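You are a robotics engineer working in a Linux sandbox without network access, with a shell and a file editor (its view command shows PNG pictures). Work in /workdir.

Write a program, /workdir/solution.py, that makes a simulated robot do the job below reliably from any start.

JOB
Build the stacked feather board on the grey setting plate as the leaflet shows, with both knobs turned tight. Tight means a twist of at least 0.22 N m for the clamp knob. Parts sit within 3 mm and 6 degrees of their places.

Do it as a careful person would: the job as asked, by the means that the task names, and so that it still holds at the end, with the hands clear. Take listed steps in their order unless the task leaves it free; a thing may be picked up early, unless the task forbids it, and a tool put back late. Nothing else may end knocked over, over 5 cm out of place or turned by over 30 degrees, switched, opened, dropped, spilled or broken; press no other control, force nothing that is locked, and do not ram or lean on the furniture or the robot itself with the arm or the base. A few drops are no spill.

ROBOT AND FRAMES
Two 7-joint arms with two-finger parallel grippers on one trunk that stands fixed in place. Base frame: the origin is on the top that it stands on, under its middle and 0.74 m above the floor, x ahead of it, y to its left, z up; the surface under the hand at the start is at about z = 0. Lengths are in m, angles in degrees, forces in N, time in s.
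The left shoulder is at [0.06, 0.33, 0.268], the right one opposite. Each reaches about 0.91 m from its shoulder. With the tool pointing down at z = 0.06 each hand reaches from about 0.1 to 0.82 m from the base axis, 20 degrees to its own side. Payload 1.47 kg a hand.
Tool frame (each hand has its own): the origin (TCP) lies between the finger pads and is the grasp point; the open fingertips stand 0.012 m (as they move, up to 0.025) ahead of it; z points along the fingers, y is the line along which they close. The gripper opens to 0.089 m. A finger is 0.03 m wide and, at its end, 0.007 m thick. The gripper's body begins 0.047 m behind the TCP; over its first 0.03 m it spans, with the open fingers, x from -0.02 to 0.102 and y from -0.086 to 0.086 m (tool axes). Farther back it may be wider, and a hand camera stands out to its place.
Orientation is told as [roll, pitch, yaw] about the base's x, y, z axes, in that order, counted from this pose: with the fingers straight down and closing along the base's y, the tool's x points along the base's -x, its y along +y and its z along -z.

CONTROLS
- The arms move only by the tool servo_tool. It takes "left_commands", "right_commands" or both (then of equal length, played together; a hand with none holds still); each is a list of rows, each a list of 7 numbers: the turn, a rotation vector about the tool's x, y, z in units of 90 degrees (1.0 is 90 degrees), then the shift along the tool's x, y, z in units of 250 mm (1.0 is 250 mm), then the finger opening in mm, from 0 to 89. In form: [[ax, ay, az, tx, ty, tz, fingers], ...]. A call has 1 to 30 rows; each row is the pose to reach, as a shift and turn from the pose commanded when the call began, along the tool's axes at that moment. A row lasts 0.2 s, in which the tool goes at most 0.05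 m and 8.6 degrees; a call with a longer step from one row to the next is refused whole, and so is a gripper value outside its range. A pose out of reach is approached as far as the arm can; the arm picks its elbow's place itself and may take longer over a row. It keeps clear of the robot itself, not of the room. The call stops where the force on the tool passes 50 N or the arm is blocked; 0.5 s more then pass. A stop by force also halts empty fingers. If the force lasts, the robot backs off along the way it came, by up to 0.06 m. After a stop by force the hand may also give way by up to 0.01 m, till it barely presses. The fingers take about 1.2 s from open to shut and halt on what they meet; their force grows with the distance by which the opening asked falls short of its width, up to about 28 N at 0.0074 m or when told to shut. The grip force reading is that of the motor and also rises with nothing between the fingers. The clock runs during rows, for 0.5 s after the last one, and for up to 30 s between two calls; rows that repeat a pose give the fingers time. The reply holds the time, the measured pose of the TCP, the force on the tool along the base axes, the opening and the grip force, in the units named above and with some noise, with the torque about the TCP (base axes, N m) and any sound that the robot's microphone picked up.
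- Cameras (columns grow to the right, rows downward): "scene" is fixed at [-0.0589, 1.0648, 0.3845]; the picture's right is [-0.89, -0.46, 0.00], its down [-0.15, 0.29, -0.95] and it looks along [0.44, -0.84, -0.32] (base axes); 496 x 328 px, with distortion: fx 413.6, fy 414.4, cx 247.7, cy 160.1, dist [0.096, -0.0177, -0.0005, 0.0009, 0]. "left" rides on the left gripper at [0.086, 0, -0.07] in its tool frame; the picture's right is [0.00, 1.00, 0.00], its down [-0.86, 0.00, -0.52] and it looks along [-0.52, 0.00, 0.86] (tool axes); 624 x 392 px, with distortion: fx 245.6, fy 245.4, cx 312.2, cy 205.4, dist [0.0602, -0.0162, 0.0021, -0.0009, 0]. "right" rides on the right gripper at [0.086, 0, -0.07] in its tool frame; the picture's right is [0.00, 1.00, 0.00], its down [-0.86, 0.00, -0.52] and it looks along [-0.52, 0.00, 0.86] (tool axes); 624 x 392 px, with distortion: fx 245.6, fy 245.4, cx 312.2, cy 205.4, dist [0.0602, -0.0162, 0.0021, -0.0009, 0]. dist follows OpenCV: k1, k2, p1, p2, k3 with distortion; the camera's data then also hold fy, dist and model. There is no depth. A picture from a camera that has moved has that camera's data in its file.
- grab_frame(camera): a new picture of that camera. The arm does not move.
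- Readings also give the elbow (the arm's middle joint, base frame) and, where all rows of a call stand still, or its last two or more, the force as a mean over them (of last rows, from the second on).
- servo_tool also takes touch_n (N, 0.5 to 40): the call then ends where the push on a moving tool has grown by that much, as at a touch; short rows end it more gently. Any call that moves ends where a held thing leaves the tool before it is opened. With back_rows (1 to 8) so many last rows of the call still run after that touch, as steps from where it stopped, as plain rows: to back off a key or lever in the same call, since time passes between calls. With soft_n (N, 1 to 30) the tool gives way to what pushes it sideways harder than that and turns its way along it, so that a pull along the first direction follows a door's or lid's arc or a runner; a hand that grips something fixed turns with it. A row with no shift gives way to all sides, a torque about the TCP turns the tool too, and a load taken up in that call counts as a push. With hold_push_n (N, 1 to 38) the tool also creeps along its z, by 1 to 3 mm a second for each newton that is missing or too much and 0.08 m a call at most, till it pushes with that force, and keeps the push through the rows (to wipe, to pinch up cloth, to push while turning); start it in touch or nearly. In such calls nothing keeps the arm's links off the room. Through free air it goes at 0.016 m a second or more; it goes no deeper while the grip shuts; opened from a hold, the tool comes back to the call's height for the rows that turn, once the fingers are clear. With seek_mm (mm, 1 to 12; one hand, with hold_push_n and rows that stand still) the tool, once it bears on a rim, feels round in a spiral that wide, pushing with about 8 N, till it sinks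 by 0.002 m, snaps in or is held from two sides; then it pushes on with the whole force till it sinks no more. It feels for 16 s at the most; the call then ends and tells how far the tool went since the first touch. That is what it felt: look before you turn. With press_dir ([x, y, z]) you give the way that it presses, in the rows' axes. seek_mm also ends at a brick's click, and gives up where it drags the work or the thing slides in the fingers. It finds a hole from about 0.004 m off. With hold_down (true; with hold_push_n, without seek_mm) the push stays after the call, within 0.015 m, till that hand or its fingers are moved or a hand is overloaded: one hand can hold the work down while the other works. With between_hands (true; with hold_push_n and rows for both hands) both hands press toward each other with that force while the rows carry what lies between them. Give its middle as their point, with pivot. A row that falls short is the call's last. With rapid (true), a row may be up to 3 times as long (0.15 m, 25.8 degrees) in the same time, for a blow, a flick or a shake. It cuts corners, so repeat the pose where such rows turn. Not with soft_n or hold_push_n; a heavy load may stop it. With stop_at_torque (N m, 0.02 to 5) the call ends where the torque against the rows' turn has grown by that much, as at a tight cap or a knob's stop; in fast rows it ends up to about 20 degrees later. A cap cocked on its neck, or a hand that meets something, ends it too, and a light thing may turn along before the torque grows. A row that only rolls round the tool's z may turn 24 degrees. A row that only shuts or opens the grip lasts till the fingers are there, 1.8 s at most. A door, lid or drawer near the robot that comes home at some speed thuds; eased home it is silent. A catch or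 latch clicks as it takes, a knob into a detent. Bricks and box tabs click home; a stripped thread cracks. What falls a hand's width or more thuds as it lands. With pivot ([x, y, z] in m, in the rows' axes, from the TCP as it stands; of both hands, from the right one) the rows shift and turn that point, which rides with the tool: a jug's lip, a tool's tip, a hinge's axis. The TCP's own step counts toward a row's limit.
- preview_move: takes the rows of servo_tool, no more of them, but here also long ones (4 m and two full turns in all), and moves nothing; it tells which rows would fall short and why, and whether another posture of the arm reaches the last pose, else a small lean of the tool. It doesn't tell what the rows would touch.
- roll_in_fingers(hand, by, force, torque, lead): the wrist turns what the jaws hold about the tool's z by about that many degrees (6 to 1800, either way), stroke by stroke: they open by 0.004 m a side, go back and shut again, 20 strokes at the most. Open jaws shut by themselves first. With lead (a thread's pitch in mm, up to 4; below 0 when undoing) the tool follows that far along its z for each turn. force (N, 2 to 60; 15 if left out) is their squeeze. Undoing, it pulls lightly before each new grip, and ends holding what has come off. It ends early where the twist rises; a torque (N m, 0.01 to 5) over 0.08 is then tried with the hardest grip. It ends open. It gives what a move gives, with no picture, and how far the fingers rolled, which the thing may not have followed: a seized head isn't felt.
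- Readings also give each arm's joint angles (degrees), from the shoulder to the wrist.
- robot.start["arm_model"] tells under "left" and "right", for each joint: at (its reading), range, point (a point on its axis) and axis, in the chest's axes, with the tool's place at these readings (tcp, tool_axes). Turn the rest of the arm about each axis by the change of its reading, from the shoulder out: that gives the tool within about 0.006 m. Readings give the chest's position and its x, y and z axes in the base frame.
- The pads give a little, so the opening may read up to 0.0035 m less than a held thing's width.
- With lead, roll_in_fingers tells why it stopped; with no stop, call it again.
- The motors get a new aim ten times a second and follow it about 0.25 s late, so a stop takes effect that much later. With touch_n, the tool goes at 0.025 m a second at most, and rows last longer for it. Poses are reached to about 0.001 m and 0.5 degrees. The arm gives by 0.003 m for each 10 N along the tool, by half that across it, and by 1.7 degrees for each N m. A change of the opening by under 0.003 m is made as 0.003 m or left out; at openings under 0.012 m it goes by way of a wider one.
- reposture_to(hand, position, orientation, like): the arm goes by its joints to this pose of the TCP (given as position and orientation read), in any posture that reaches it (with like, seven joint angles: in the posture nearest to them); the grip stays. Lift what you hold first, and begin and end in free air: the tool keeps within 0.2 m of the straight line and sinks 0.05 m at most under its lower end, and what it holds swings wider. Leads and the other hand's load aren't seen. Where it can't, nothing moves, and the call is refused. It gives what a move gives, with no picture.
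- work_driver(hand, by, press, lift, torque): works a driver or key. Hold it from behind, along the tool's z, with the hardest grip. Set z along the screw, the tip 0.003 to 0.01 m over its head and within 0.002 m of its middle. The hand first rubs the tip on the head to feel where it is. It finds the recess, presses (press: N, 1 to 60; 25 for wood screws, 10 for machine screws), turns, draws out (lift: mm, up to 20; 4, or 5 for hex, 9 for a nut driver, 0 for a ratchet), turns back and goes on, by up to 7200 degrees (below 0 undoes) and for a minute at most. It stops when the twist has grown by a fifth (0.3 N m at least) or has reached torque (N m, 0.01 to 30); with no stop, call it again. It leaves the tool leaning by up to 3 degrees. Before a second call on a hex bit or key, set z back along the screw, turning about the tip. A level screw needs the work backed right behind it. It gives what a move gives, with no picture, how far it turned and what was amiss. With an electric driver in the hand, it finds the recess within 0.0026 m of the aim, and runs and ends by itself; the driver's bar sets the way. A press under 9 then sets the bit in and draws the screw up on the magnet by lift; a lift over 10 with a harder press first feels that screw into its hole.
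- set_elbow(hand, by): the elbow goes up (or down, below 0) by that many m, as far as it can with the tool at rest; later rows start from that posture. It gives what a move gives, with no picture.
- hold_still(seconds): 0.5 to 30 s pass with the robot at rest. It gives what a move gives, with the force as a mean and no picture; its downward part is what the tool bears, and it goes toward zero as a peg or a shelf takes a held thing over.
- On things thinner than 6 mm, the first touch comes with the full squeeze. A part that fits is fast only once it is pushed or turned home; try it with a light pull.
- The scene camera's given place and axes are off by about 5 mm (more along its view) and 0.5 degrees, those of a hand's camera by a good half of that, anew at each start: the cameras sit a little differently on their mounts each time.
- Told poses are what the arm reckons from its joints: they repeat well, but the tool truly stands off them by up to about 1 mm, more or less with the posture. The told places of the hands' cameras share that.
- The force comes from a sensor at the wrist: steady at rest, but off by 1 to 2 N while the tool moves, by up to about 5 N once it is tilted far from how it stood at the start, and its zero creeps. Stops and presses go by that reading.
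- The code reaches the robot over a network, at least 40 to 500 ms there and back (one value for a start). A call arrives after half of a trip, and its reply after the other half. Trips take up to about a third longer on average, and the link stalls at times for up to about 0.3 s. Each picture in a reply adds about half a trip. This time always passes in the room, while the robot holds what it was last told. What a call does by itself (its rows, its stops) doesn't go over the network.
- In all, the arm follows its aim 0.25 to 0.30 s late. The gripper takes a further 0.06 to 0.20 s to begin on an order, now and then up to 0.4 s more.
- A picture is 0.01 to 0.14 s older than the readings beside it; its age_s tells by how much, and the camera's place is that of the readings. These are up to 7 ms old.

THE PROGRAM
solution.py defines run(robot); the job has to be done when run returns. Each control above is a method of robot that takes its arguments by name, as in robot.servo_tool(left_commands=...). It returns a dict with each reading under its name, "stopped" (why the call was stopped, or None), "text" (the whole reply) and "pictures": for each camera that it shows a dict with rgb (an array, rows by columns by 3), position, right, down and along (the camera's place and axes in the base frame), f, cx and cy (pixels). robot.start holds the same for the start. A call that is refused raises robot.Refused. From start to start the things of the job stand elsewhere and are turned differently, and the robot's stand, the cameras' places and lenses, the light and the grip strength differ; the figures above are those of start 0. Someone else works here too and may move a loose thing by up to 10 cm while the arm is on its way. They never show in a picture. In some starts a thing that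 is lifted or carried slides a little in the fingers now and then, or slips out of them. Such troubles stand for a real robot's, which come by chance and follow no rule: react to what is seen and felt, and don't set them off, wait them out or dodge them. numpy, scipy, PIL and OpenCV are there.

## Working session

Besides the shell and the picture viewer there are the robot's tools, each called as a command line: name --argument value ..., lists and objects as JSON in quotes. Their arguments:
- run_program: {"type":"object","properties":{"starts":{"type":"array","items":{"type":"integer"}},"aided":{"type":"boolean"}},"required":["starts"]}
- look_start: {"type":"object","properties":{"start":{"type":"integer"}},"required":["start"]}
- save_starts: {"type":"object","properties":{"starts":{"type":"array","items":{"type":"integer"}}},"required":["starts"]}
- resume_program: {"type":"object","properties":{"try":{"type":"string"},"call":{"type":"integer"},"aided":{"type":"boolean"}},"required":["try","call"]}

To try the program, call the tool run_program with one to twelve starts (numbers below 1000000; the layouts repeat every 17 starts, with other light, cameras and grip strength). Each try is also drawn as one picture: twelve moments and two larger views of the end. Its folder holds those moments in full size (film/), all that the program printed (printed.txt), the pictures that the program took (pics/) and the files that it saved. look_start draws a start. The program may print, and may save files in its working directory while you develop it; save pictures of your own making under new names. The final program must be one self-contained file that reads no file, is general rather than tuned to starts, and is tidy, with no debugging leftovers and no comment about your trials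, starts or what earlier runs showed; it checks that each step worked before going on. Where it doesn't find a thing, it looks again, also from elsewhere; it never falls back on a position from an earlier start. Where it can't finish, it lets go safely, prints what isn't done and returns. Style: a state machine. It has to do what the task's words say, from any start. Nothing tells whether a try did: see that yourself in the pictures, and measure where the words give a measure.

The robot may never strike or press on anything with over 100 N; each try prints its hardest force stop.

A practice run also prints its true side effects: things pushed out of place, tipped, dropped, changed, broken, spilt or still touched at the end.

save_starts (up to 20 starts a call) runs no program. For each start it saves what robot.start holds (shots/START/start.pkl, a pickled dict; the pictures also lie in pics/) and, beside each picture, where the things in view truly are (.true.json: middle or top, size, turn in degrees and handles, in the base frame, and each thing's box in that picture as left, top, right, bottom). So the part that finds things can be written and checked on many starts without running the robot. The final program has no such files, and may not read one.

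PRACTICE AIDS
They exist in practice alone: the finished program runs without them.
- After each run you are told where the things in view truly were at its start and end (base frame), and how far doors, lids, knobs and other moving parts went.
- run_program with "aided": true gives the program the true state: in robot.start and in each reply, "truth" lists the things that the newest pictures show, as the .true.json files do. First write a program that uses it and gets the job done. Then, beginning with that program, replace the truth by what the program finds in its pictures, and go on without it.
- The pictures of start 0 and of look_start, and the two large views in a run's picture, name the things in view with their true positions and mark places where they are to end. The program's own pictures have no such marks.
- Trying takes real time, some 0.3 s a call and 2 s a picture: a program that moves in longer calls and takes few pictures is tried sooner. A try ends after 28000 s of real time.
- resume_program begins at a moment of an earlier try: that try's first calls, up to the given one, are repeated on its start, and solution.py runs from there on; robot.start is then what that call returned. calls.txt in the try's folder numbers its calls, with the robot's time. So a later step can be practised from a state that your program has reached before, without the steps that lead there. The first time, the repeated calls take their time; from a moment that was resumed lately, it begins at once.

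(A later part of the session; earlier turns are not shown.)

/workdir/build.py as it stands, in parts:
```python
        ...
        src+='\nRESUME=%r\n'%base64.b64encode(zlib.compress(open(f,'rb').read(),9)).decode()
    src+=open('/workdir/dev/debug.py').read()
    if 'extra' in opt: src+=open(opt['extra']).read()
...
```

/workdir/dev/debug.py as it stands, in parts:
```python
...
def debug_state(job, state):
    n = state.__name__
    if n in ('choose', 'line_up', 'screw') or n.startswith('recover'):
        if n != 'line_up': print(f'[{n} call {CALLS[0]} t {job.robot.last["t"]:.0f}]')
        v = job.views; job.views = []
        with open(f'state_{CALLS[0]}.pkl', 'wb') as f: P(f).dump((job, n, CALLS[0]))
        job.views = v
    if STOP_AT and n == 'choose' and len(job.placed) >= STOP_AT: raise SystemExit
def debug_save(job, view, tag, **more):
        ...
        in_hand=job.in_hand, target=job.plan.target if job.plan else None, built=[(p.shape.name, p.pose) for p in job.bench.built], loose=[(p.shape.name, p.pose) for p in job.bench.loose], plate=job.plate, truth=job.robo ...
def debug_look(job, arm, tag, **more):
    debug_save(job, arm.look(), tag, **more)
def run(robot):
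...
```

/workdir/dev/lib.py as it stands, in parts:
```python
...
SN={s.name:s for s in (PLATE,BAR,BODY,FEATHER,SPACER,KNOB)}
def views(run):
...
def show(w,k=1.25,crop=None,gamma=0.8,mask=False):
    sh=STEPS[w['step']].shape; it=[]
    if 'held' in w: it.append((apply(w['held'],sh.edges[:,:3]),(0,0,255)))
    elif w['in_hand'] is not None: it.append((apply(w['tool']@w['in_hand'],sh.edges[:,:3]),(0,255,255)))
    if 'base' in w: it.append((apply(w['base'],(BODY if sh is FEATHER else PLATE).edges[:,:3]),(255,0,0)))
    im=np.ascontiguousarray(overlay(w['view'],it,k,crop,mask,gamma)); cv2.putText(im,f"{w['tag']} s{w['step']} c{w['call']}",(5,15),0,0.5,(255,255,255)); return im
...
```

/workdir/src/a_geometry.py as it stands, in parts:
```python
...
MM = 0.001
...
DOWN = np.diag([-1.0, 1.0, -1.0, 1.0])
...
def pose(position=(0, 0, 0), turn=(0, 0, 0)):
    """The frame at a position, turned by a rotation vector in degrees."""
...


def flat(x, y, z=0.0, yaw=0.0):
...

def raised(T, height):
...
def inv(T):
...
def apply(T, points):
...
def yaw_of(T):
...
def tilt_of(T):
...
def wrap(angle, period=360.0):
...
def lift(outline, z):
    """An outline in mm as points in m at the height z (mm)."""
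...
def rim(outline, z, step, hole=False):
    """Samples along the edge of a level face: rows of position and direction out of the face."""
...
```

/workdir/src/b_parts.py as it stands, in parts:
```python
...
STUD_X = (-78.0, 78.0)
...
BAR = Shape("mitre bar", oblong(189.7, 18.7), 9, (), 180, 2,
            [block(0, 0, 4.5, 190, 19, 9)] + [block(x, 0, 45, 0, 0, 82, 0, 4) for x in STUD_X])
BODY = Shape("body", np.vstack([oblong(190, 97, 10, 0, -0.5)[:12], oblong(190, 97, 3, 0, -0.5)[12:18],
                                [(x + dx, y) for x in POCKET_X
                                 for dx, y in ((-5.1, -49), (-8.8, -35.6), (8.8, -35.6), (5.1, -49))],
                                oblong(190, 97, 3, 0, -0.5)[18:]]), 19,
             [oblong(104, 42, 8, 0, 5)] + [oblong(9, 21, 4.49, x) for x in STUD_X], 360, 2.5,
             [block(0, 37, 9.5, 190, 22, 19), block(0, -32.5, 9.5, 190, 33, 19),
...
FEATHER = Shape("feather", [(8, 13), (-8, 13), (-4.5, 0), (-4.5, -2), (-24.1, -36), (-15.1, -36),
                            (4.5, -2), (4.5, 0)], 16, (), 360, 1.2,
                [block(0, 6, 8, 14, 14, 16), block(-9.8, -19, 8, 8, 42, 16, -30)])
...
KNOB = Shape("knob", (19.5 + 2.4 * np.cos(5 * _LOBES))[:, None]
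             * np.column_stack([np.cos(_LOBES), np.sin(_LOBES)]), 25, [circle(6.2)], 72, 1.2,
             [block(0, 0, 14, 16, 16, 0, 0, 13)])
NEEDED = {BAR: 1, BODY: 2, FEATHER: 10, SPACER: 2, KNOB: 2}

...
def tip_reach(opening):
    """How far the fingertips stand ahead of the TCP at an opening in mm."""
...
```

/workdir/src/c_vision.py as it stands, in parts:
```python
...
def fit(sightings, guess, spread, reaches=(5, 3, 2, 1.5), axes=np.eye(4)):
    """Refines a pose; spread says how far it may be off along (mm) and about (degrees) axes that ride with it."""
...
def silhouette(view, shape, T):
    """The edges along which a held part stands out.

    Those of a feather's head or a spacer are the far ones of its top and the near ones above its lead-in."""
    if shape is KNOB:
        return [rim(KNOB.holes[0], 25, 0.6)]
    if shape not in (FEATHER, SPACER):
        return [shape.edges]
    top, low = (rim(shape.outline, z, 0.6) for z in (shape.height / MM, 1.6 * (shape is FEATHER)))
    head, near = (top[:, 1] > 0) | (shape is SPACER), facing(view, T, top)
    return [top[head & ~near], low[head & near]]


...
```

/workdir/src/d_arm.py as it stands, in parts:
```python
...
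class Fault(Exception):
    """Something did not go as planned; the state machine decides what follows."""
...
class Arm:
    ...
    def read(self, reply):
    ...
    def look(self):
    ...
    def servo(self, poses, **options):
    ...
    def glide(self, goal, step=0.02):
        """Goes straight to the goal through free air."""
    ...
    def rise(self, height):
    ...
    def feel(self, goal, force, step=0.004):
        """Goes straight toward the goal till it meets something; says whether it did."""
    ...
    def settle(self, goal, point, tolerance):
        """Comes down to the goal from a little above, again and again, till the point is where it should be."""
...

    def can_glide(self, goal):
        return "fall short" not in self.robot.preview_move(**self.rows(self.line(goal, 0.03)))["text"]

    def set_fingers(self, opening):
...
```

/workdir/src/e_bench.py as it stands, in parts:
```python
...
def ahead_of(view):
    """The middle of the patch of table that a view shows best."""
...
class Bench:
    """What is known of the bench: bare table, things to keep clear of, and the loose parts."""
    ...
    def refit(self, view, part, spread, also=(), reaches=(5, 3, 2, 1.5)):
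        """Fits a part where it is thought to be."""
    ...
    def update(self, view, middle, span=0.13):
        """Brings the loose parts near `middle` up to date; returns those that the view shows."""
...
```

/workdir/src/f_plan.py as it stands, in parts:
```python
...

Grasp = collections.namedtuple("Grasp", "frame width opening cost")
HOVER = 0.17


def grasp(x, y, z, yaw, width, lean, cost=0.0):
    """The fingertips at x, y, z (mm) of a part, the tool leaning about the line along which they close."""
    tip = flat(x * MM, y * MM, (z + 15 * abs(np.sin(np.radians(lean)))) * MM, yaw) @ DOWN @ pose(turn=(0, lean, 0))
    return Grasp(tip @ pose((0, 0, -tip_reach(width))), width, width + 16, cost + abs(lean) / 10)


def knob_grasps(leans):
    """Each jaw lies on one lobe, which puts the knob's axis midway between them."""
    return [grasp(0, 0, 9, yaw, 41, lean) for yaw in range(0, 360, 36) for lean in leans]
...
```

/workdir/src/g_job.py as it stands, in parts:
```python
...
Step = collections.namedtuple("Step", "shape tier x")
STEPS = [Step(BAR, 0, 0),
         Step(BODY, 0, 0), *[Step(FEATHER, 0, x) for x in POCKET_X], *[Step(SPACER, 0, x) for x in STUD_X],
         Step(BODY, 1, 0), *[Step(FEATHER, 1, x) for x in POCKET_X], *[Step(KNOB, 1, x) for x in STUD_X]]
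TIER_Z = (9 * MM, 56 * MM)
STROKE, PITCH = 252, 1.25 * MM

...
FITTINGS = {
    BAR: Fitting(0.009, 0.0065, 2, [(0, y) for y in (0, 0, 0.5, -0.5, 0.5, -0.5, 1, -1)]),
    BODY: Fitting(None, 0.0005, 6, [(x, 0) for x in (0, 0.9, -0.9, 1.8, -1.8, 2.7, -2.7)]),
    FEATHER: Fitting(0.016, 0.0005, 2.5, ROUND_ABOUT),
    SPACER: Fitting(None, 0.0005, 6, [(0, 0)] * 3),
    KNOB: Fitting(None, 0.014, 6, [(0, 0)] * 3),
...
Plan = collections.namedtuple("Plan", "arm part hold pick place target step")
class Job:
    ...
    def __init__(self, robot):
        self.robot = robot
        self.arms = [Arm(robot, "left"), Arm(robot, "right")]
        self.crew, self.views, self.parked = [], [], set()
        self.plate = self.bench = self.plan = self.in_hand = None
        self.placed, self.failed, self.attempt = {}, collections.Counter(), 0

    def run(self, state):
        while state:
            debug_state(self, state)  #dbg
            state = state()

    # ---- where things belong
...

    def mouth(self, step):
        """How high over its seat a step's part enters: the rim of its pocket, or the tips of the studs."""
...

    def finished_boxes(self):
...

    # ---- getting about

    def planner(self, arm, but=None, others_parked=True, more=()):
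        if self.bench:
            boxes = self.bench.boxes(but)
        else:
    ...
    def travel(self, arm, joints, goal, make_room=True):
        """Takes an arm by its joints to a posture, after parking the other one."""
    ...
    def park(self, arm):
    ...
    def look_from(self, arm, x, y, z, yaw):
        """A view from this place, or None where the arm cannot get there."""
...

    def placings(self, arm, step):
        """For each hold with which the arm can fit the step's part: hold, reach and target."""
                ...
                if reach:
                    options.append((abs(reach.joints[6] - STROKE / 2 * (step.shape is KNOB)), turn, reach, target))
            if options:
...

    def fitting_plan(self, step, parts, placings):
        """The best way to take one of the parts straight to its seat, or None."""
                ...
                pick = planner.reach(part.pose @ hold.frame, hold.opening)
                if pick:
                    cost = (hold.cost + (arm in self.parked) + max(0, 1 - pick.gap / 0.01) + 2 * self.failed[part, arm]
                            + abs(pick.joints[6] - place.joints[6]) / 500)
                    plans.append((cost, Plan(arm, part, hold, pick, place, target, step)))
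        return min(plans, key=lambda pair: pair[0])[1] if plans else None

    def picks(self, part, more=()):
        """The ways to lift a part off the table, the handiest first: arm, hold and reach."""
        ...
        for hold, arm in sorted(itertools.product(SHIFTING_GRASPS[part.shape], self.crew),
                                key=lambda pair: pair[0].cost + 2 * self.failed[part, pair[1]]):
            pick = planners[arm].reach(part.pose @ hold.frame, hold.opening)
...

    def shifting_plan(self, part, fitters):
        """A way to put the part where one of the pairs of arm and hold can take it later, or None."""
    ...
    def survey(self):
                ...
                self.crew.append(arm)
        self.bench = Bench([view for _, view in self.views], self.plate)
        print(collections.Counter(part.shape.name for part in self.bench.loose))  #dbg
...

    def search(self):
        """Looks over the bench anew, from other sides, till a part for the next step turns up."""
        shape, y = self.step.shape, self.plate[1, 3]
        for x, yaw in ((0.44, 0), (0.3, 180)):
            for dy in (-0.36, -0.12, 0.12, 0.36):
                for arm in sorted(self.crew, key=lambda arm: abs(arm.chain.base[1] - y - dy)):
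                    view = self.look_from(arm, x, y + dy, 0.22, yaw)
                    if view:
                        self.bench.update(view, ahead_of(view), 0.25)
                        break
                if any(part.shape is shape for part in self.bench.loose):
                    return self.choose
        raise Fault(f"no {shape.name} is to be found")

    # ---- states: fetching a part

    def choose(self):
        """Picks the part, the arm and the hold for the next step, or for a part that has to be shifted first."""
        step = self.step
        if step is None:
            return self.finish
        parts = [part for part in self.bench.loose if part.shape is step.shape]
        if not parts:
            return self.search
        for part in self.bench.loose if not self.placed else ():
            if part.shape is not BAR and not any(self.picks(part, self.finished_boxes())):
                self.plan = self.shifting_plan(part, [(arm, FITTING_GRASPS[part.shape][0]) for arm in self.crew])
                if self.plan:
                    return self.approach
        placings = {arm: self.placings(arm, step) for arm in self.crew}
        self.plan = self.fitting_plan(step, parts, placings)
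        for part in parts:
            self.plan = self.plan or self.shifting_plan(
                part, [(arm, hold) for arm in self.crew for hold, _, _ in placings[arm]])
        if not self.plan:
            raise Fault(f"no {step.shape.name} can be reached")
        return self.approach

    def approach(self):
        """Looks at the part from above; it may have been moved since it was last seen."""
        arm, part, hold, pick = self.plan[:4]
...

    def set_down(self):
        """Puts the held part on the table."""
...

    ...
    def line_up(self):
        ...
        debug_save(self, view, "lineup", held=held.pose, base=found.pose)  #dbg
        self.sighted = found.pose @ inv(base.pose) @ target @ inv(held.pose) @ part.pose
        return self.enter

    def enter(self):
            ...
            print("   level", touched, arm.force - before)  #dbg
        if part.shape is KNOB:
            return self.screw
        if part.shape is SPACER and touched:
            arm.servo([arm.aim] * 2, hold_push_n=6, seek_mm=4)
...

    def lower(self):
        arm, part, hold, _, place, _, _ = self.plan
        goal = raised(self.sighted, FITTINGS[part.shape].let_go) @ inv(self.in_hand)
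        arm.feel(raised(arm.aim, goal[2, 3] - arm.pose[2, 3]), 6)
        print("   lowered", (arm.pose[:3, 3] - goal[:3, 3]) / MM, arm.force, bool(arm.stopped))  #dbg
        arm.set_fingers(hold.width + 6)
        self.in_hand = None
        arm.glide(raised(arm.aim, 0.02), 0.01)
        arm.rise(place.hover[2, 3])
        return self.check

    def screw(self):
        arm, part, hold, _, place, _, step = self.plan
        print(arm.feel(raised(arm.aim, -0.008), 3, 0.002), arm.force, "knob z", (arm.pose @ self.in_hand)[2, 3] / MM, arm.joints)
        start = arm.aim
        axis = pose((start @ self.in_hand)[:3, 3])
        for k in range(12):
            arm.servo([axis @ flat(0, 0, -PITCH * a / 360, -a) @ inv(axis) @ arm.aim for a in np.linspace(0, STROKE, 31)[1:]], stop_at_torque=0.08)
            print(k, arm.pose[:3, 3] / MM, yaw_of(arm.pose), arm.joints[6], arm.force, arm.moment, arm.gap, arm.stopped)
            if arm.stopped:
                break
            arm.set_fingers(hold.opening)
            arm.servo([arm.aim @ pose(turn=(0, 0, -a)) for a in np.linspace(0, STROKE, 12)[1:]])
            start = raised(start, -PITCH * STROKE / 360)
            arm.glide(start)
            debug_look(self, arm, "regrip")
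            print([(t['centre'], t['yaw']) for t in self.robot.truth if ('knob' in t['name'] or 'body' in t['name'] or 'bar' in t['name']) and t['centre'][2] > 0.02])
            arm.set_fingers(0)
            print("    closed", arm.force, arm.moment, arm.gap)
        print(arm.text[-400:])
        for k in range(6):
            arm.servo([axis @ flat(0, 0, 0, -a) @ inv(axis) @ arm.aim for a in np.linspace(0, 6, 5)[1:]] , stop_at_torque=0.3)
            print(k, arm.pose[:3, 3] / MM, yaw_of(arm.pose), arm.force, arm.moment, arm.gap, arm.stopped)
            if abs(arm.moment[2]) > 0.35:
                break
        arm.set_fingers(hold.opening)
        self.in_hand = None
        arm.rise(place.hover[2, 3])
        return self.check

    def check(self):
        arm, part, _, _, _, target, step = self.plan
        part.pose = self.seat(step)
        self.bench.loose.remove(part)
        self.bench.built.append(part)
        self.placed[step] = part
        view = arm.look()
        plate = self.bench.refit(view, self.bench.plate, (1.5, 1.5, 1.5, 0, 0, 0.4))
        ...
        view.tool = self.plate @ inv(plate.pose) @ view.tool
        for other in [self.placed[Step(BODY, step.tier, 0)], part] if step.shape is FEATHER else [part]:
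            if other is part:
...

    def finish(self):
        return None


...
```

View /workdir/v/a.png

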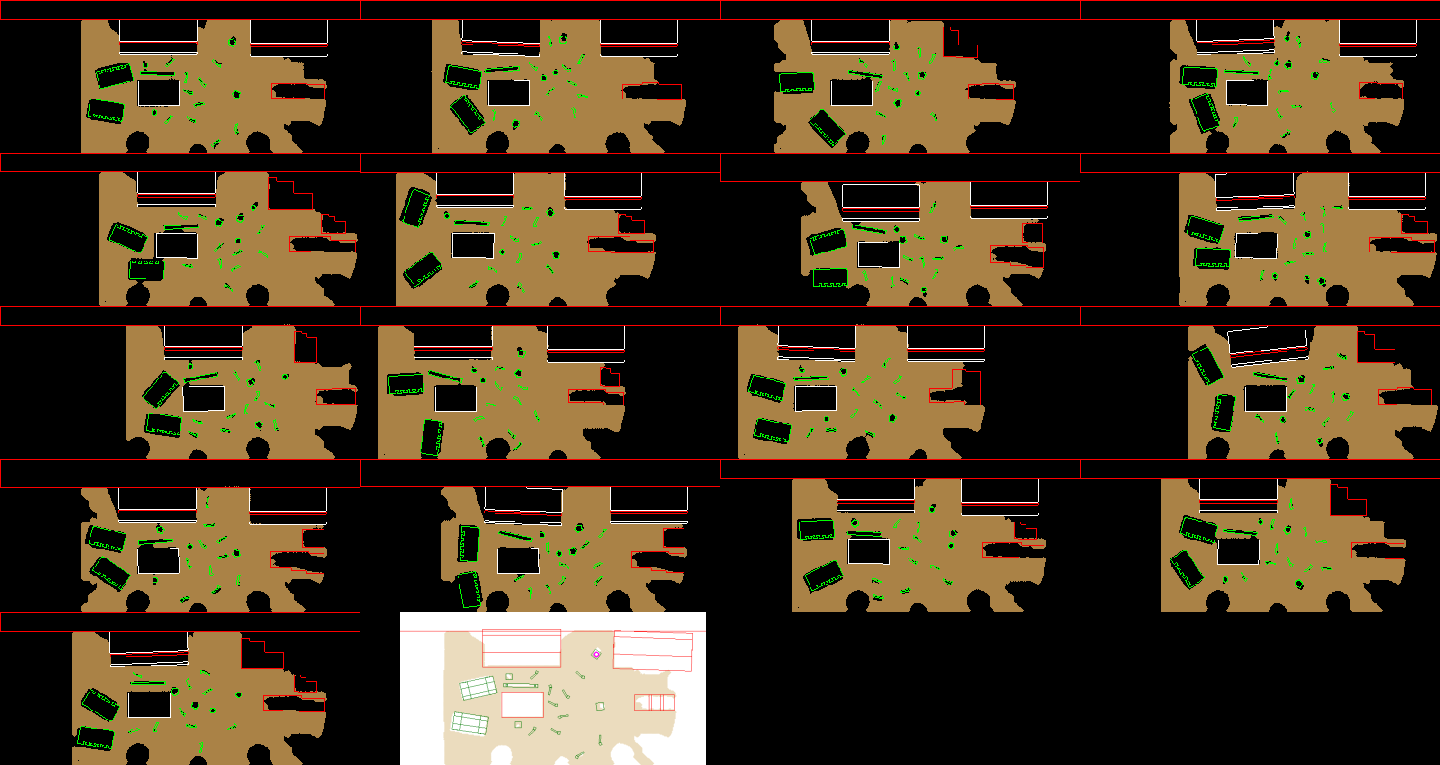

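```bash
cd /workdir; python - <<'E'
s=open('src/f_plan.py').read()
s=s.replace('''Grasp = collections.namedtuple("Grasp", "frame width opening cost")
HOVER = 0.17


def grasp(x, y, z, yaw, width, lean, cost=0.0):
    """The fingertips at x, y, z (mm) of a part, the tool leaning about the line along which they close."""
    tip = flat(x * MM, y * MM, (z + 15 * abs(np.sin(np.radians(lean)))) * MM, yaw) @ DOWN @ pose(turn=(0, lean, 0))
    return Grasp(tip @ pose((0, 0, -tip_reach(width))), width, width + 16, cost + abs(lean) / 10)
''','''HOVER = 0.17


class Hold:
    """The fingertips at x, y, z (mm) of a part, the tool leaning about the line along which they close."""

    def __init__(self, x, y, z, yaw, width, lean, cost=0.0):
        tip = flat(x * MM, y * MM, (z + 15 * abs(np.sin(np.radians(lean)))) * MM, yaw) @ DOWN @ pose(turn=(0, lean, 0))
        self.frame = tip @ pose((0, 0, -tip_reach(width)))
        self.width, self.opening, self.cost = width, width + 16, cost + abs(lean) / 10
''')
import re
s=re.sub(r'(?<![a-z_])grasp\(','Hold(',s).replace('_grasps','_holds').replace('_GRASPS','_HOLDS')
open('src/f_plan.py','w').write(s)

s=open('src/c_vision.py').read()
s=s.replace("        return [rim(KNOB.holes[0], 25, 0.6)]","        return [KNOB_RING]")
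open('src/c_vision.py','w').write(s)
s=open('src/b_parts.py').read()
s=s.replace("NEEDED = {","KNOB_RING = rim(KNOB.holes[0], 25, 0.6)\nNEEDED = {")
open('src/b_parts.py','w').write(s)

s=open('src/g_job.py').read()
s=s.replace('_GRASPS','_HOLDS')
s=s.replace("STROKE, PITCH = 252, 1.25 * MM","STROKE, PITCH, TIGHT = 216, 1.25 * MM, 0.38")
s=s.replace("abs(reach.joints[6] - STROKE / 2","abs(reach.joints[6] + STROKE / 2")
s=s.replace('''        self.plate = self.bench = self.plan = self.in_hand = None
        self.placed, self.failed, self.attempt = {}, collections.Counter(), 0

    def run(self, state):
        while state:
            debug_state(self, state)  #dbg
            state = state()
''','''        self.plate = self.bench = self.plan = self.in_hand = self.sighted = None
        self.placed, self.failed, self.attempt = {}, collections.Counter(), 0
        self.hints, self.faults = [], 0

    def run(self, state):
        while state:
            debug_state(self, state)  #dbg
            try:
                state = state()
            except (Fault, self.robot.Refused) as fault:
                print(f"{state.__name__}: {fault}")
                self.faults += 1
                state = self.recover if self.plan and self.faults < 12 else self.give_up
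''')
s=s.replace('''                if pick:
                    cost = (hold.cost + (arm in self.parked) + max(0, 1 - pick.gap / 0.01) + 2 * self.failed[part, arm]
                            + abs(pick.joints[6] - place.joints[6]) / 500)
''','''                if pick and self.failed[part, arm, hold] < 3:
                    cost = (self.toll(part, arm, hold) + (arm in self.parked) + max(0, 1 - pick.gap / 0.01)
                            + abs(pick.joints[6] - place.joints[6]) / 500)
''')
s=s.replace('''key=lambda pair: pair[0].cost + 2 * self.failed[part, pair[1]]):''','''key=lambda pair: self.toll(part, pair[1], pair[0])):''')
s=s.replace('''    def placings(self, arm, step):''','''    def toll(self, part, arm, hold):
        """What speaks against a hold: its awkwardness, and how often it or this arm has failed with the part."""
        return hold.cost + self.failed[part, arm, hold] + 0.5 * self.failed[part, arm]

    def placings(self, arm, step):''')
a=s.index("    def search(self):"); 
s=s[:a]+'''    def search(self):
        """Looks where parts went missing, then over the whole bench, till one for the next step turns up."""
        shape, y = self.step.shape, self.plate[1, 3]
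        stations = [(*place, yaw) for place in reversed(self.hints) for yaw in (180, 90, -90)]
        stations += [(x, y + dy, yaw) for x, yaw in ((0.44, 0), (0.3, 180)) for dy in (-0.36, -0.12, 0.12, 0.36)]
        for x, y, yaw in stations:
            for arm in sorted(self.crew, key=lambda arm: abs(arm.chain.base[1] - y)):
                view = self.look_from(arm, x, y, 0.22, yaw)
                if view:
                    self.bench.update(view, ahead_of(view), 0.25)
                    debug_save(self, view, "search")  #dbg
                    break
            if any(part.shape is shape for part in self.bench.loose):
                return self.choose
        raise Fault(f"no {shape.name} is to be found")

    # ---- states: fetching a part

    def choose(self):
        """Picks the part, the arm and the hold for the next step, or for a part that has to be shifted first."""
        step, self.plan = self.step, None
        if step is None:
            return self.finish
        if self.askew():
            return self.square_up
        parts = [part for part in self.bench.loose if part.shape is step.shape]
        if not parts:
            return self.search
        for part in self.bench.loose if not self.placed else ():
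            if part.shape is not BAR and not any(self.picks(part, self.finished_boxes())):
                self.plan = self.shifting_plan(part, [(arm, FITTING_HOLDS[part.shape][0]) for arm in self.crew])
                if self.plan:
                    return self.approach
        placings = {arm: self.placings(arm, step) for arm in self.crew}
        self.plan = self.fitting_plan(step, parts, placings)
        for part in parts:
            self.plan = self.plan or self.shifting_plan(
                part, [(arm, hold) for arm in self.crew for hold, _, _ in placings[arm]])
        if not self.plan:
            raise Fault(f"no {step.shape.name} can be reached")
        return self.approach

    def approach(self):
        """Looks at the part from above; it or its neighbours may have been moved since they were last seen."""
        arm, part, hold, pick = self.plan[:4]
        print("  ", self.plan.step and self.plan.step[1:], part.shape.name, part.pose[:2, 3] / MM, arm.hand, pick.joints.round(), "gap", round(pick.gap / MM), "lean", round(tilt_of(hold.frame)))  #dbg
        self.travel(arm, pick.joints, pick.hover)
        arm.set_fingers(hold.opening)
        view = arm.look()
        debug_save(self, view, "approach", held=part.pose, shape=part.shape.name)  #dbg
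        if part not in self.bench.update(view, part.pose[:2, 3]):
            self.lose(part, part.pose)
            raise Fault(f"the {part.shape.name} is not where it was")
        if not self.planner(arm, part).reach(part.pose @ hold.frame, hold.opening, 0.001):
            raise Fault(f"there is no room to take the {part.shape.name} this way")
        return self.take

    def take(self):
        arm, part, hold, pick = self.plan[:4]
        goal = part.pose @ hold.frame
        if not arm.can_glide(goal):
            self.failed[part, arm, hold] += 2
            raise Fault(f"the {part.shape.name} is out of reach this way")
        arm.glide(raised(goal, arm.aim[2, 3] - goal[2, 3]))
        arm.glide(raised(goal, 0.028))
        view = arm.look()  #dbg
        close = self.bench.refit(view, part, (2, 2, 0, 0, 0, 2 * bool(part.shape.period)))  #dbg
        d = inv(part.pose) @ close.pose; print("   close", d[:2, 3] / MM, "%.1f" % yaw_of(d), "%.2f %.2f" % close[1:])  #dbg
        debug_save(self, view, "close", held=close.pose, shape=part.shape.name)  #dbg
        if arm.feel(goal, 4):
            raise Fault(f"the fingers met something beside the {part.shape.name}")
        arm.set_fingers(0)
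        print("   gap %.1f" % arm.gap, (arm.pose[:3, 3] - goal[:3, 3]) / MM, arm.force)  #dbg
        if abs(arm.gap - hold.width) > 4:
            raise Fault(f"the fingers did not close on the {part.shape.name}")
        self.in_hand = inv(raised(goal, arm.pose[2, 3] - goal[2, 3])) @ part.pose
        debug_look(self, arm, "gripped")  #dbg
        arm.rise(pick.hover[2, 3])
        return self.carry

    def carry(self):
        arm, place = self.plan.arm, self.plan.place
        debug_look(self, arm, "lifted")  #dbg
        self.check_grip()
        self.travel(arm, place.joints, place.hover)
        self.check_grip()
        self.attempt = 0
        return self.line_up if self.plan.step else self.set_down

'''+s[s.index("    def set_down(self):"):]
a=s.index("    def lower(self):"); b=s.index("    def check(self):")
s=s[:a]+'''    def lower(self):
        arm, part, hold, _, place, _, _ = self.plan
        goal = raised(self.sighted, FITTINGS[part.shape].let_go) @ inv(self.in_hand)
        arm.feel(raised(arm.aim, goal[2, 3] - arm.pose[2, 3]), 6)
        print("   lowered", (arm.pose[:3, 3] - goal[:3, 3]) / MM, arm.force, bool(arm.stopped))  #dbg
        self.check_grip()
        if arm.pose[2, 3] > goal[2, 3] + 0.002:
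            arm.glide(raised(arm.aim, self.mouth(self.step) + 0.006 - (arm.pose[2, 3] - goal[2, 3])), 0.005)
            return self.line_up
        arm.set_fingers(hold.width + 6)
        self.in_hand = None
        arm.glide(raised(arm.aim, 0.02), 0.01)
        arm.rise(place.hover[2, 3])
        return self.check

    def start_thread(self):
        """Sets the knob on the thread, turns it on a little and finds its axis from two sides."""
        arm, part, hold = self.plan[:3]
        if not arm.feel(raised(arm.aim, -0.008), 3, 0.002):
            raise Fault("the knob does not meet its thread")
        knob, start = arm.pose @ self.in_hand, arm.aim
        print("   knob z", knob[2, 3] / MM, arm.joints)  #dbg
        arm.twist(knob[:2, 3], 108, 8, PITCH)
        print("   twisted", arm.force, arm.moment, arm.stopped)  #dbg
        arm.set_fingers(hold.opening)
        self.in_hand, views = None, [arm.look()]
        arm.roll(-108)
        views.append(arm.look())
        found = fit([(view, KNOB_RING) for view in views], knob, (2, 2, 2, 0, 0, 0), (7, 5, 3, 2))
        print("   axis", (found.pose[:3, 3] - knob[:3, 3]) / MM, found.pose[:3, 3] / MM, found[1:])  #dbg
        debug_save(self, views[0], "axis", held=found.pose)  #dbg
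        if found.match < 0.4:
            raise Fault("the knob is not on its stud")
        self.sighted = start.copy()
        self.sighted[:2, 3] = found.pose[:2, 3]
        self.sighted[2, 3] -= PITCH * 108 / 360
        arm.settle(self.sighted, np.zeros(3), 0.25 * MM)
        self.attempt = 0
        return self.screw

    def screw(self):
        """One stroke on the knob; the open fingers then go back for the next."""
        arm, hold = self.plan.arm, self.plan.hold
        self.attempt += 1
        if self.attempt > 16:
            raise Fault("the knob does not get tight")
        slack = arm.moment[2]
        arm.set_fingers(0)
        before, force = arm.pose, arm.force
        arm.twist(arm.aim[:2, 3], STROKE, 8, PITCH, stop_at_torque=0.12)
        print("   stroke", force, arm.force, arm.moment, "%.1f" % arm.gap, arm.pose[:3, 3] / MM, round(arm.joints[6]), bool(arm.stopped))  #dbg
        for _ in range(10 if arm.stopped else 0):
            arm.twist(arm.aim[:2, 3], 4, 1.5, 0)
            print("   twist %.2f" % (arm.moment[2] - slack), end="")  #dbg
            if arm.moment[2] - slack > TIGHT:
                arm.set_fingers(hold.opening)
                arm.rise(self.plan.place.hover[2, 3])
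                return self.check
        arm.set_fingers(hold.opening)
        arm.roll(-36 * round(wrap(yaw_of(before) - yaw_of(arm.pose) - 150) / 36 + 150 / 36))
        return self.screw

'''+s[b:]
s=s.replace('''        if part.shape is KNOB:
            return self.screw
''','''        if part.shape is KNOB:
            return self.start_thread
''')
s=s.replace('''        self.sighted = found.pose @ inv(base.pose) @ target @ inv(held.pose) @ part.pose
''','''        self.sighted = found.pose @ inv(base.pose) @ target @ inv(guess) @ part.pose
        self.in_hand = self.in_hand @ inv(guess) @ held.pose
''')
s=s.replace('''    def finish(self):
        return None
''','''    def square_up(self):
        """Shuts the jaws on the back rail of the top body, which draws it to the middle of its slots."""
        step = Step(BODY, self.step.tier, 0)
        body, seat = self.placed[step], self.seat(step)
        self.failed[body] += 1
        for arm, hold in itertools.product(sorted(self.crew, key=lambda arm: arm in self.parked), FITTING_HOLDS[BODY]):
            reach = hold.frame[1, 3] > 0 and self.planner(arm, body).reach(seat @ hold.frame, hold.opening)
            if reach:
                self.plan = Plan(arm, body, hold, reach, reach, seat, step)
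                self.travel(arm, reach.joints, reach.hover)
                arm.set_fingers(hold.opening)
                arm.glide(raised(reach.goal, 0.025))
                if arm.feel(reach.goal, 3):
                    raise Fault("the fingers met something beside the body")
                arm.settle(reach.goal, np.zeros(3), 0.3 * MM)
                arm.set_fingers(0)
                arm.set_fingers(hold.width + 8)
                arm.rise(reach.hover[2, 3])
                return self.check
        return self.choose

    # ---- states: when something has gone wrong, and the end

    def recover(self):
        """Brings the hand up; a part that it still holds is put back where it came from."""
        arm, part, hold, pick = self.plan[:4]
        debug_look(self, arm, "recover")  #dbg
        self.failed.update([(part, arm), (part, arm, hold)])
        if self.in_hand is not None and abs(arm.gap - hold.width) > 4:
            self.lose(part, arm.pose)
            self.in_hand = None
        if self.in_hand is None and arm.opening == 0:
            arm.set_fingers(min(max(arm.gap + 10, hold.opening), 89))
        arm.aim = arm.pose
        arm.rise(HOVER)
        if self.in_hand is None:
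            return self.choose
        self.plan = self.plan._replace(place=pick, target=pick.goal @ inv(hold.frame), step=None)
        return self.carry

    def give_up(self):
        print("Not done:", ", ".join(step.shape.name for step in STEPS if step not in self.placed))
        return None

    def finish(self):
        for arm in self.crew:
            if arm not in self.parked:
                self.park(arm)
        print("The feather board is built.")
        return None
''')
s=s.replace('''    # ---- getting about
''','''    def askew(self):
        """Whether the top body has to be squared up before the next part goes on."""
        step = Step(BODY, self.step.tier, 0)
        if step not in self.placed or self.failed[self.placed[step]] >= 4 or Step(KNOB, 1, STUD_X[0]) in self.placed:
            return False
        off = np.abs(apply(inv(self.seat(step)) @ self.placed[step].pose, lift([(x, 0) for x in STUD_X], 0))[:, 1])
        return off.max() > (0.003 if self.step.shape is FEATHER else 0.0012)

    def lose(self, part, where):
        """Forgets where a part is, and notes where to look for it."""
        self.bench.loose = [other for other in self.bench.loose if other is not part]
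        self.hints.append(where[:2, 3])

    def check_grip(self):
        if abs(self.plan.arm.gap - self.plan.hold.width) > 4:
            raise Fault(f"the {self.plan.part.shape.name} has slipped out of the fingers")

    # ---- getting about
''')
s=s.replace('''        self.bench.loose.remove(part)
        self.bench.built.append(part)
        self.placed[step] = part
''','''        if step not in self.placed:
            self.bench.loose.remove(part)
            self.bench.built.append(part)
            self.placed[step] = part
''')
s=s.replace('''        for other in [self.placed[Step(BODY, step.tier, 0)], part] if step.shape is FEATHER else [part]:''','''        for other in [self.placed[Step(BODY, step.tier, 0)], part] if step.shape not in (BAR, BODY) else [part]:''')
s=s.replace('''        self.bench = Bench([view for''','''        pickle.dump([dict(rgb=v.rgb.astype(np.uint8), f=v.focal[0], fy=v.focal[1], cx=v.centre[0], cy=v.centre[1], dist=v.dist, tool=v.tool, mount=v.mount.copy()) for _, v in self.views], open("survey.pkl", "wb"))  #dbg
        self.bench = Bench([view for''')
open('src/g_job.py','w').write(s)

s=open('src/d_arm.py').read()
s=s.replace('''    def can_glide(self, goal):''','''    def twist(self, axis, angle, step, lead, **options):
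        """Turns clockwise about an upright axis, sinking by `lead` for each turn."""
        self.servo([flat(*axis, -lead * a / 360, -a) @ flat(*-axis) @ self.aim
                    for a in np.linspace(0, angle, int(np.ceil(angle / step)) + 1)[1:]], **options)

    def roll(self, angle):
        """Rolls the empty hand about its own axis."""
        self.servo([self.aim @ pose(turn=(0, 0, a)) for a in np.linspace(0, angle, abs(angle) // 20 + 2)[1:]])

    def can_glide(self, goal):''')
open('src/d_arm.py','w').write(s)
s=open('dev/debug.py').read()
s=s.replace("if n in ('choose', 'line_up', 'screw') or","if n in ('choose', 'line_up', 'start_thread') or")
s=s.replace("def debug_look(job, arm, tag, **more):\n    debug_save(job, arm.look(), tag, **more)","def debug_look(job, arm, tag, **more):\n    debug_save(job, arm.look(), tag, shape=job.plan.part.shape.name, **more)")
open('dev/debug.py','w').write(s)
s=open('dev/lib.py').read()
s=s.replace("sh=STEPS[w['step']].shape; it=[]","sh=SN[w['shape']] if 'shape' in w else STEPS[w['step']].shape; it=[]")
open('dev/lib.py','w').write(s)
E
grep -n "sighted\|in_hand" src/g_job.py | sed -n 1,60p | cut -c1-170; python build.py dev
```

```text
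34:        self.plate = self.bench = self.plan = self.in_hand = self.sighted = None
112:        if self.in_hand is not None and arm is self.plan.arm:
114:            balls = np.vstack([balls, load_balls(held.shape, self.in_hand)])
307:        self.in_hand = inv(raised(goal, arm.pose[2, 3] - goal[2, 3])) @ part.pose
324:        goal = target @ inv(self.in_hand)
328:        part.pose, self.in_hand = target, None
338:        arm.glide(raised(target, self.mouth(step) + 0.012) @ inv(self.in_hand))
340:        part.pose = view.tool @ self.in_hand
346:                   (2, 1, 0, 0, 0, 0), (7, 5, 3, 2.5), inv(self.in_hand))
347:        d = self.in_hand @ inv(guess) @ held.pose @ inv(self.in_hand); print("   held", d[:3, 3] / MM, turn_of(d), "%.2f %.2f" % held[1:])  #dbg
349:        self.sighted = found.pose @ inv(base.pose) @ target @ inv(guess) @ part.pose
350:        self.in_hand = self.in_hand @ inv(guess) @ held.pose
362:        mouth = self.sighted @ flat(*np.array(fitting.offsets[self.attempt]) * MM, self.mouth(step))
363:        goal, point = mouth @ dip @ inv(self.in_hand), apply(self.in_hand, lead)
370:            arm.glide(arm.aim @ self.in_hand @ flat(side * 0.0023, 0) @ inv(self.in_hand), 0.001)
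371:            touched = arm.feel(mouth @ flat(side * 0.0003, 0, -0.0022) @ inv(self.in_hand), 5, 0.001)
384:        goal = raised(self.sighted, FITTINGS[part.shape].let_go) @ inv(self.in_hand)
392:        self.in_hand = None
402:        knob, start = arm.pose @ self.in_hand, arm.aim
407:        self.in_hand, views = None, [arm.look()]
415:        self.sighted = start.copy()
416:        self.sighted[:2, 3] = found.pose[:2, 3]
417:        self.sighted[2, 3] -= PITCH * 108 / 360
418:        arm.settle(self.sighted, np.zeros(3), 0.25 * MM)
492:        if self.in_hand is not None and abs(arm.gap - hold.width) > 4:
494:            self.in_hand = None
495:        if self.in_hand is None and arm.opening == 0:
499:        if self.in_hand is None:
1480 lines
```

run_program --starts '[1,2,3]' --aided true

```text
start 1: the program ran to its end; ended at 1138 s after 743 calls; force stops 0; side effects: none; picture: runs/025_start1/film.png
truly, at the start (base frame, m): mitre bar middle [0.463, 0.31, 0.045], turned -85.0 degrees; feather board body middle [0.219, 0.496, 0.01], turned 37.0 degrees; feather middle [0.522, -0.13, 0.008], turned 85.0 degrees; feather middle [0.211, 0.354, 0.008], turned -71.0 degrees; feather middle [0.343, 0.042, 0.008], turned 68.0 degrees; feather middle [0.473, -0.05, 0.008], turned 174.0 degrees; feather board body middle [0.415, 0.524, 0.01], turned -99.0 degrees; feather middle [0.317, -0.138, 0.008], turned 16.0 degrees; feather middle [0.482, 0.14, 0.008], turned 166.0 degrees; feather middle [0.207, 0.106, 0.008], turned -24.0 degrees; feather middle [0.619, 0.044, 0.008], turned 129.0 degrees; feather middle [0.389, -0.078, 0.008], turned -178.0 degrees; spacer middle [0.446, 0.014, 0.014], turned 41.0 degrees; spacer middle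 [0.417, 0.078, 0.014], turned 53.0 degrees; clamp knob middle [0.161, 0.233, 0.013], turned -126.0 degrees; clamp knob middle [0.633, -0.033, 0.013], turned -12.0 degrees
truly, at the end (base frame, m): mitre bar middle [0.35, 0.271, 0.053], turned -90.0 degrees; feather board body middle [0.345, 0.271, 0.075], turned -91.0 degrees; feather middle [0.293, 0.336, 0.076], turned -92.0 degrees; feather middle [0.29, 0.208, 0.076], turned -94.0 degrees; feather middle [0.291, 0.272, 0.076], turned -93.0 degrees; feather middle [0.289, 0.302, 0.029], turned -91.0 degrees; feather middle [0.289, 0.238, 0.029], turned -92.0 degrees; feather board body middle [0.342, 0.27, 0.028], turned -90.0 degrees; feather middle [0.292, 0.304, 0.076], turned -93.0 degrees; feather middle [0.289, 0.27, 0.029], turned -91.0 degrees; feather middle [0.289, 0.206, 0.029], turned -91.0 degrees; feather middle [0.291, 0.239, 0.076], turned -92.0 degrees; feather middle [0.289, 0.334, 0.029], turned -91.0 degrees; spacer middle [0.351, 0.349, 0.051], turned 83.0 degrees; clamp knob middle [0.359, 0.355, 0.122], turned 162.0 degrees; clamp knob middle [0.351, 0.348, 0.097], turned -53.0 degrees

start 2: the program ran to its end; ended at 1566 s after 930 calls; force stops 0; side effects: none; picture: runs/025_start2/film.png
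truly, at the start (base frame, m): mitre bar middle [0.437, 0.291, 0.045], turned -98.0 degrees; feather board body middle [0.14, 0.506, 0.01], turned -137.0 degrees; feather middle [0.499, 0.304, 0.008], turned -15.0 degrees; feather middle [0.213, 0.204, 0.008], turned -1.0 degrees; feather middle [0.356, 0.139, 0.008], turned -177.0 degrees; feather middle [0.559, -0.009, 0.008], turned -59.0 degrees; feather middle [0.203, -0.09, 0.008], turned -37.0 degrees; feather board body middle [0.386, 0.674, 0.01], turned -87.0 degrees; feather middle [0.527, -0.076, 0.008], turned -96.0 degrees; feather middle [0.368, 0.221, 0.008], turned 95.0 degrees; feather middle [0.489, 0.132, 0.008], turned -62.0 degrees; feather middle [0.422, 0.06, 0.008], turned -43.0 degrees; spacer middle [0.333, 0.002, 0.014], turned 90.0 degrees; spacer middle [0.589, 0.12, 0.014], turned -65.0 degrees; clamp knob middle [0.279, 0.111, 0.013], turned 18.0 degrees; clamp knob middle [0.432, -0.023, 0.013], turned -87.0 degrees
truly, at the end (base frame, m): mitre bar middle [0.35, 0.37, 0.053], turned -90.0 degrees; feather board body middle [0.344, 0.37, 0.028], turned -90.0 degrees; feather middle [0.291, 0.338, 0.029], turned -92.0 degrees; feather middle [0.289, 0.403, 0.076], turned -92.0 degrees; feather middle [0.29, 0.434, 0.029], turned -91.0 degrees; feather middle [0.29, 0.37, 0.029], turned -91.0 degrees; feather middle [0.289, 0.434, 0.076], turned -90.0 degrees; feather board body middle [0.342, 0.37, 0.075], turned -90.0 degrees; feather middle [0.289, 0.371, 0.076], turned -93.0 degrees; feather middle [0.289, 0.339, 0.076], turned -92.0 degrees; feather middle [0.289, 0.307, 0.076], turned -93.0 degrees; feather middle [0.29, 0.402, 0.029], turned -91.0 degrees; feather middle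 [0.29, 0.306, 0.029], turned -92.0 degrees; spacer middle [0.349, 0.448, 0.051], turned 146.0 degrees; clamp knob middle [0.358, 0.455, 0.121], turned -54.0 degrees; clamp knob middle [0.351, 0.448, 0.096], turned -13.0 degrees

start 3: the program ran to its end; ended at 942 s after 607 calls; force stops 0; side effects: none; picture: runs/025_start3/film.png
truly, at the start (base frame, m): mitre bar middle [0.448, 0.202, 0.045], turned -93.0 degrees; feather board body middle [0.229, 0.396, 0.01], turned 20.0 degrees; feather middle [0.507, 0.173, 0.008], turned 152.0 degrees; feather middle [0.108, -0.044, 0.008], turned -121.0 degrees; feather middle [0.255, -0.304, 0.008], turned 135.0 degrees; feather middle [0.259, -0.105, 0.008], turned -162.0 degrees; feather middle [0.614, -0.114, 0.008], turned -49.0 degrees; feather board body middle [0.418, 0.431, 0.01], turned -92.0 degrees; feather middle [0.51, -0.255, 0.008], turned 16.0 degrees; feather middle [0.342, -0.031, 0.008], turned 31.0 degrees; feather middle [0.169, 0.234, 0.008], turned -84.0 degrees; feather middle [0.22, -0.006, 0.008], turned 143.0 degrees; feather middle [0.44, 0.043, 0.008], turned 104.0 degrees; spacer middle [0.5, 0.005, 0.014], turned 172.0 degrees; spacer middle [0.635, -0.05, 0.014], turned 173.0 degrees; clamp knob middle [0.429, -0.203, 0.013], turned 131.0 degrees
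truly, at the end (base frame, m): mitre bar middle [0.35, 0.171, 0.053], turned -90.0 degrees; feather board body middle [0.343, 0.171, 0.074], turned -91.0 degrees; feather middle [0.29, 0.107, 0.029], turned -91.0 degrees; feather middle [0.291, 0.202, 0.029], turned -91.0 degrees; feather middle [0.289, 0.139, 0.076], turned -91.0 degrees; feather middle [0.29, 0.234, 0.029], turned -91.0 degrees; feather middle [0.29, 0.171, 0.029], turned -91.0 degrees; feather board body middle [0.344, 0.17, 0.028], turned -90.0 degrees; feather middle [0.29, 0.171, 0.076], turned -92.0 degrees; feather middle [0.29, 0.203, 0.076], turned -91.0 degrees; feather middle [0.289, 0.107, 0.076], turned -92.0 degrees; feather middle [0.29, 0.139, 0.029], turned -91.0 degrees; feather middle [0.291, 0.235, 0.076], turned -91.0 degrees; spacer middle [0.35, 0.249, 0.051], turned -157.0 degrees; spacer middle [0.35, 0.093, 0.051], turned -157.0 degrees; clamp knob middle [0.349, 0.093, 0.096], turned 172.0 degrees
```

```bash
cd /workdir; for d in runs/025*; do echo $d; wc -l $d/log.txt; grep -n -E "^[a-z_]+: |Not done|built|Error" $d/log.txt | cut -c1-150; done
```

```text
runs/025_start1
303 runs/025_start1/log.txt
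154:carry: it found no way there; nothing moved
171:approach: it found no way there; nothing moved
175:approach: it found no way there; nothing moved
179:approach: it found no way there; nothing moved
186:take: the fingers did not close on the feather
190:approach: it found no way there; nothing moved
195:approach: the feather is not where it was
202:take: the fingers did not close on the feather
207:approach: the feather is not where it was
277:screw: the knob does not get tight
282:approach: the knob is not where it was
302:start_thread: the knob is not on its stud
303:Not done: knob, knob
runs/025_start2
366 runs/025_start2/log.txt
48:enter: the body does not go in
168:take: the fingers did not close on the feather
208:enter: the feather does not go in
216:take: the fingers did not close on the feather
235:take: the fingers did not close on the feather
334:screw: the knob does not get tight
345:start_thread: the knob does not meet its thread
347:recover: the left hand did not get there (None)
362:start_thread: the knob is not on its stud
365:choose: no knob can be reached
366:Not done: knob, knob
runs/025_start3
258 runs/025_start3/log.txt
80:take: the fingers did not close on the feather
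183:approach: it found no way there; nothing moved
187:approach: it found no way there; nothing moved
258:The feather board is built.
```

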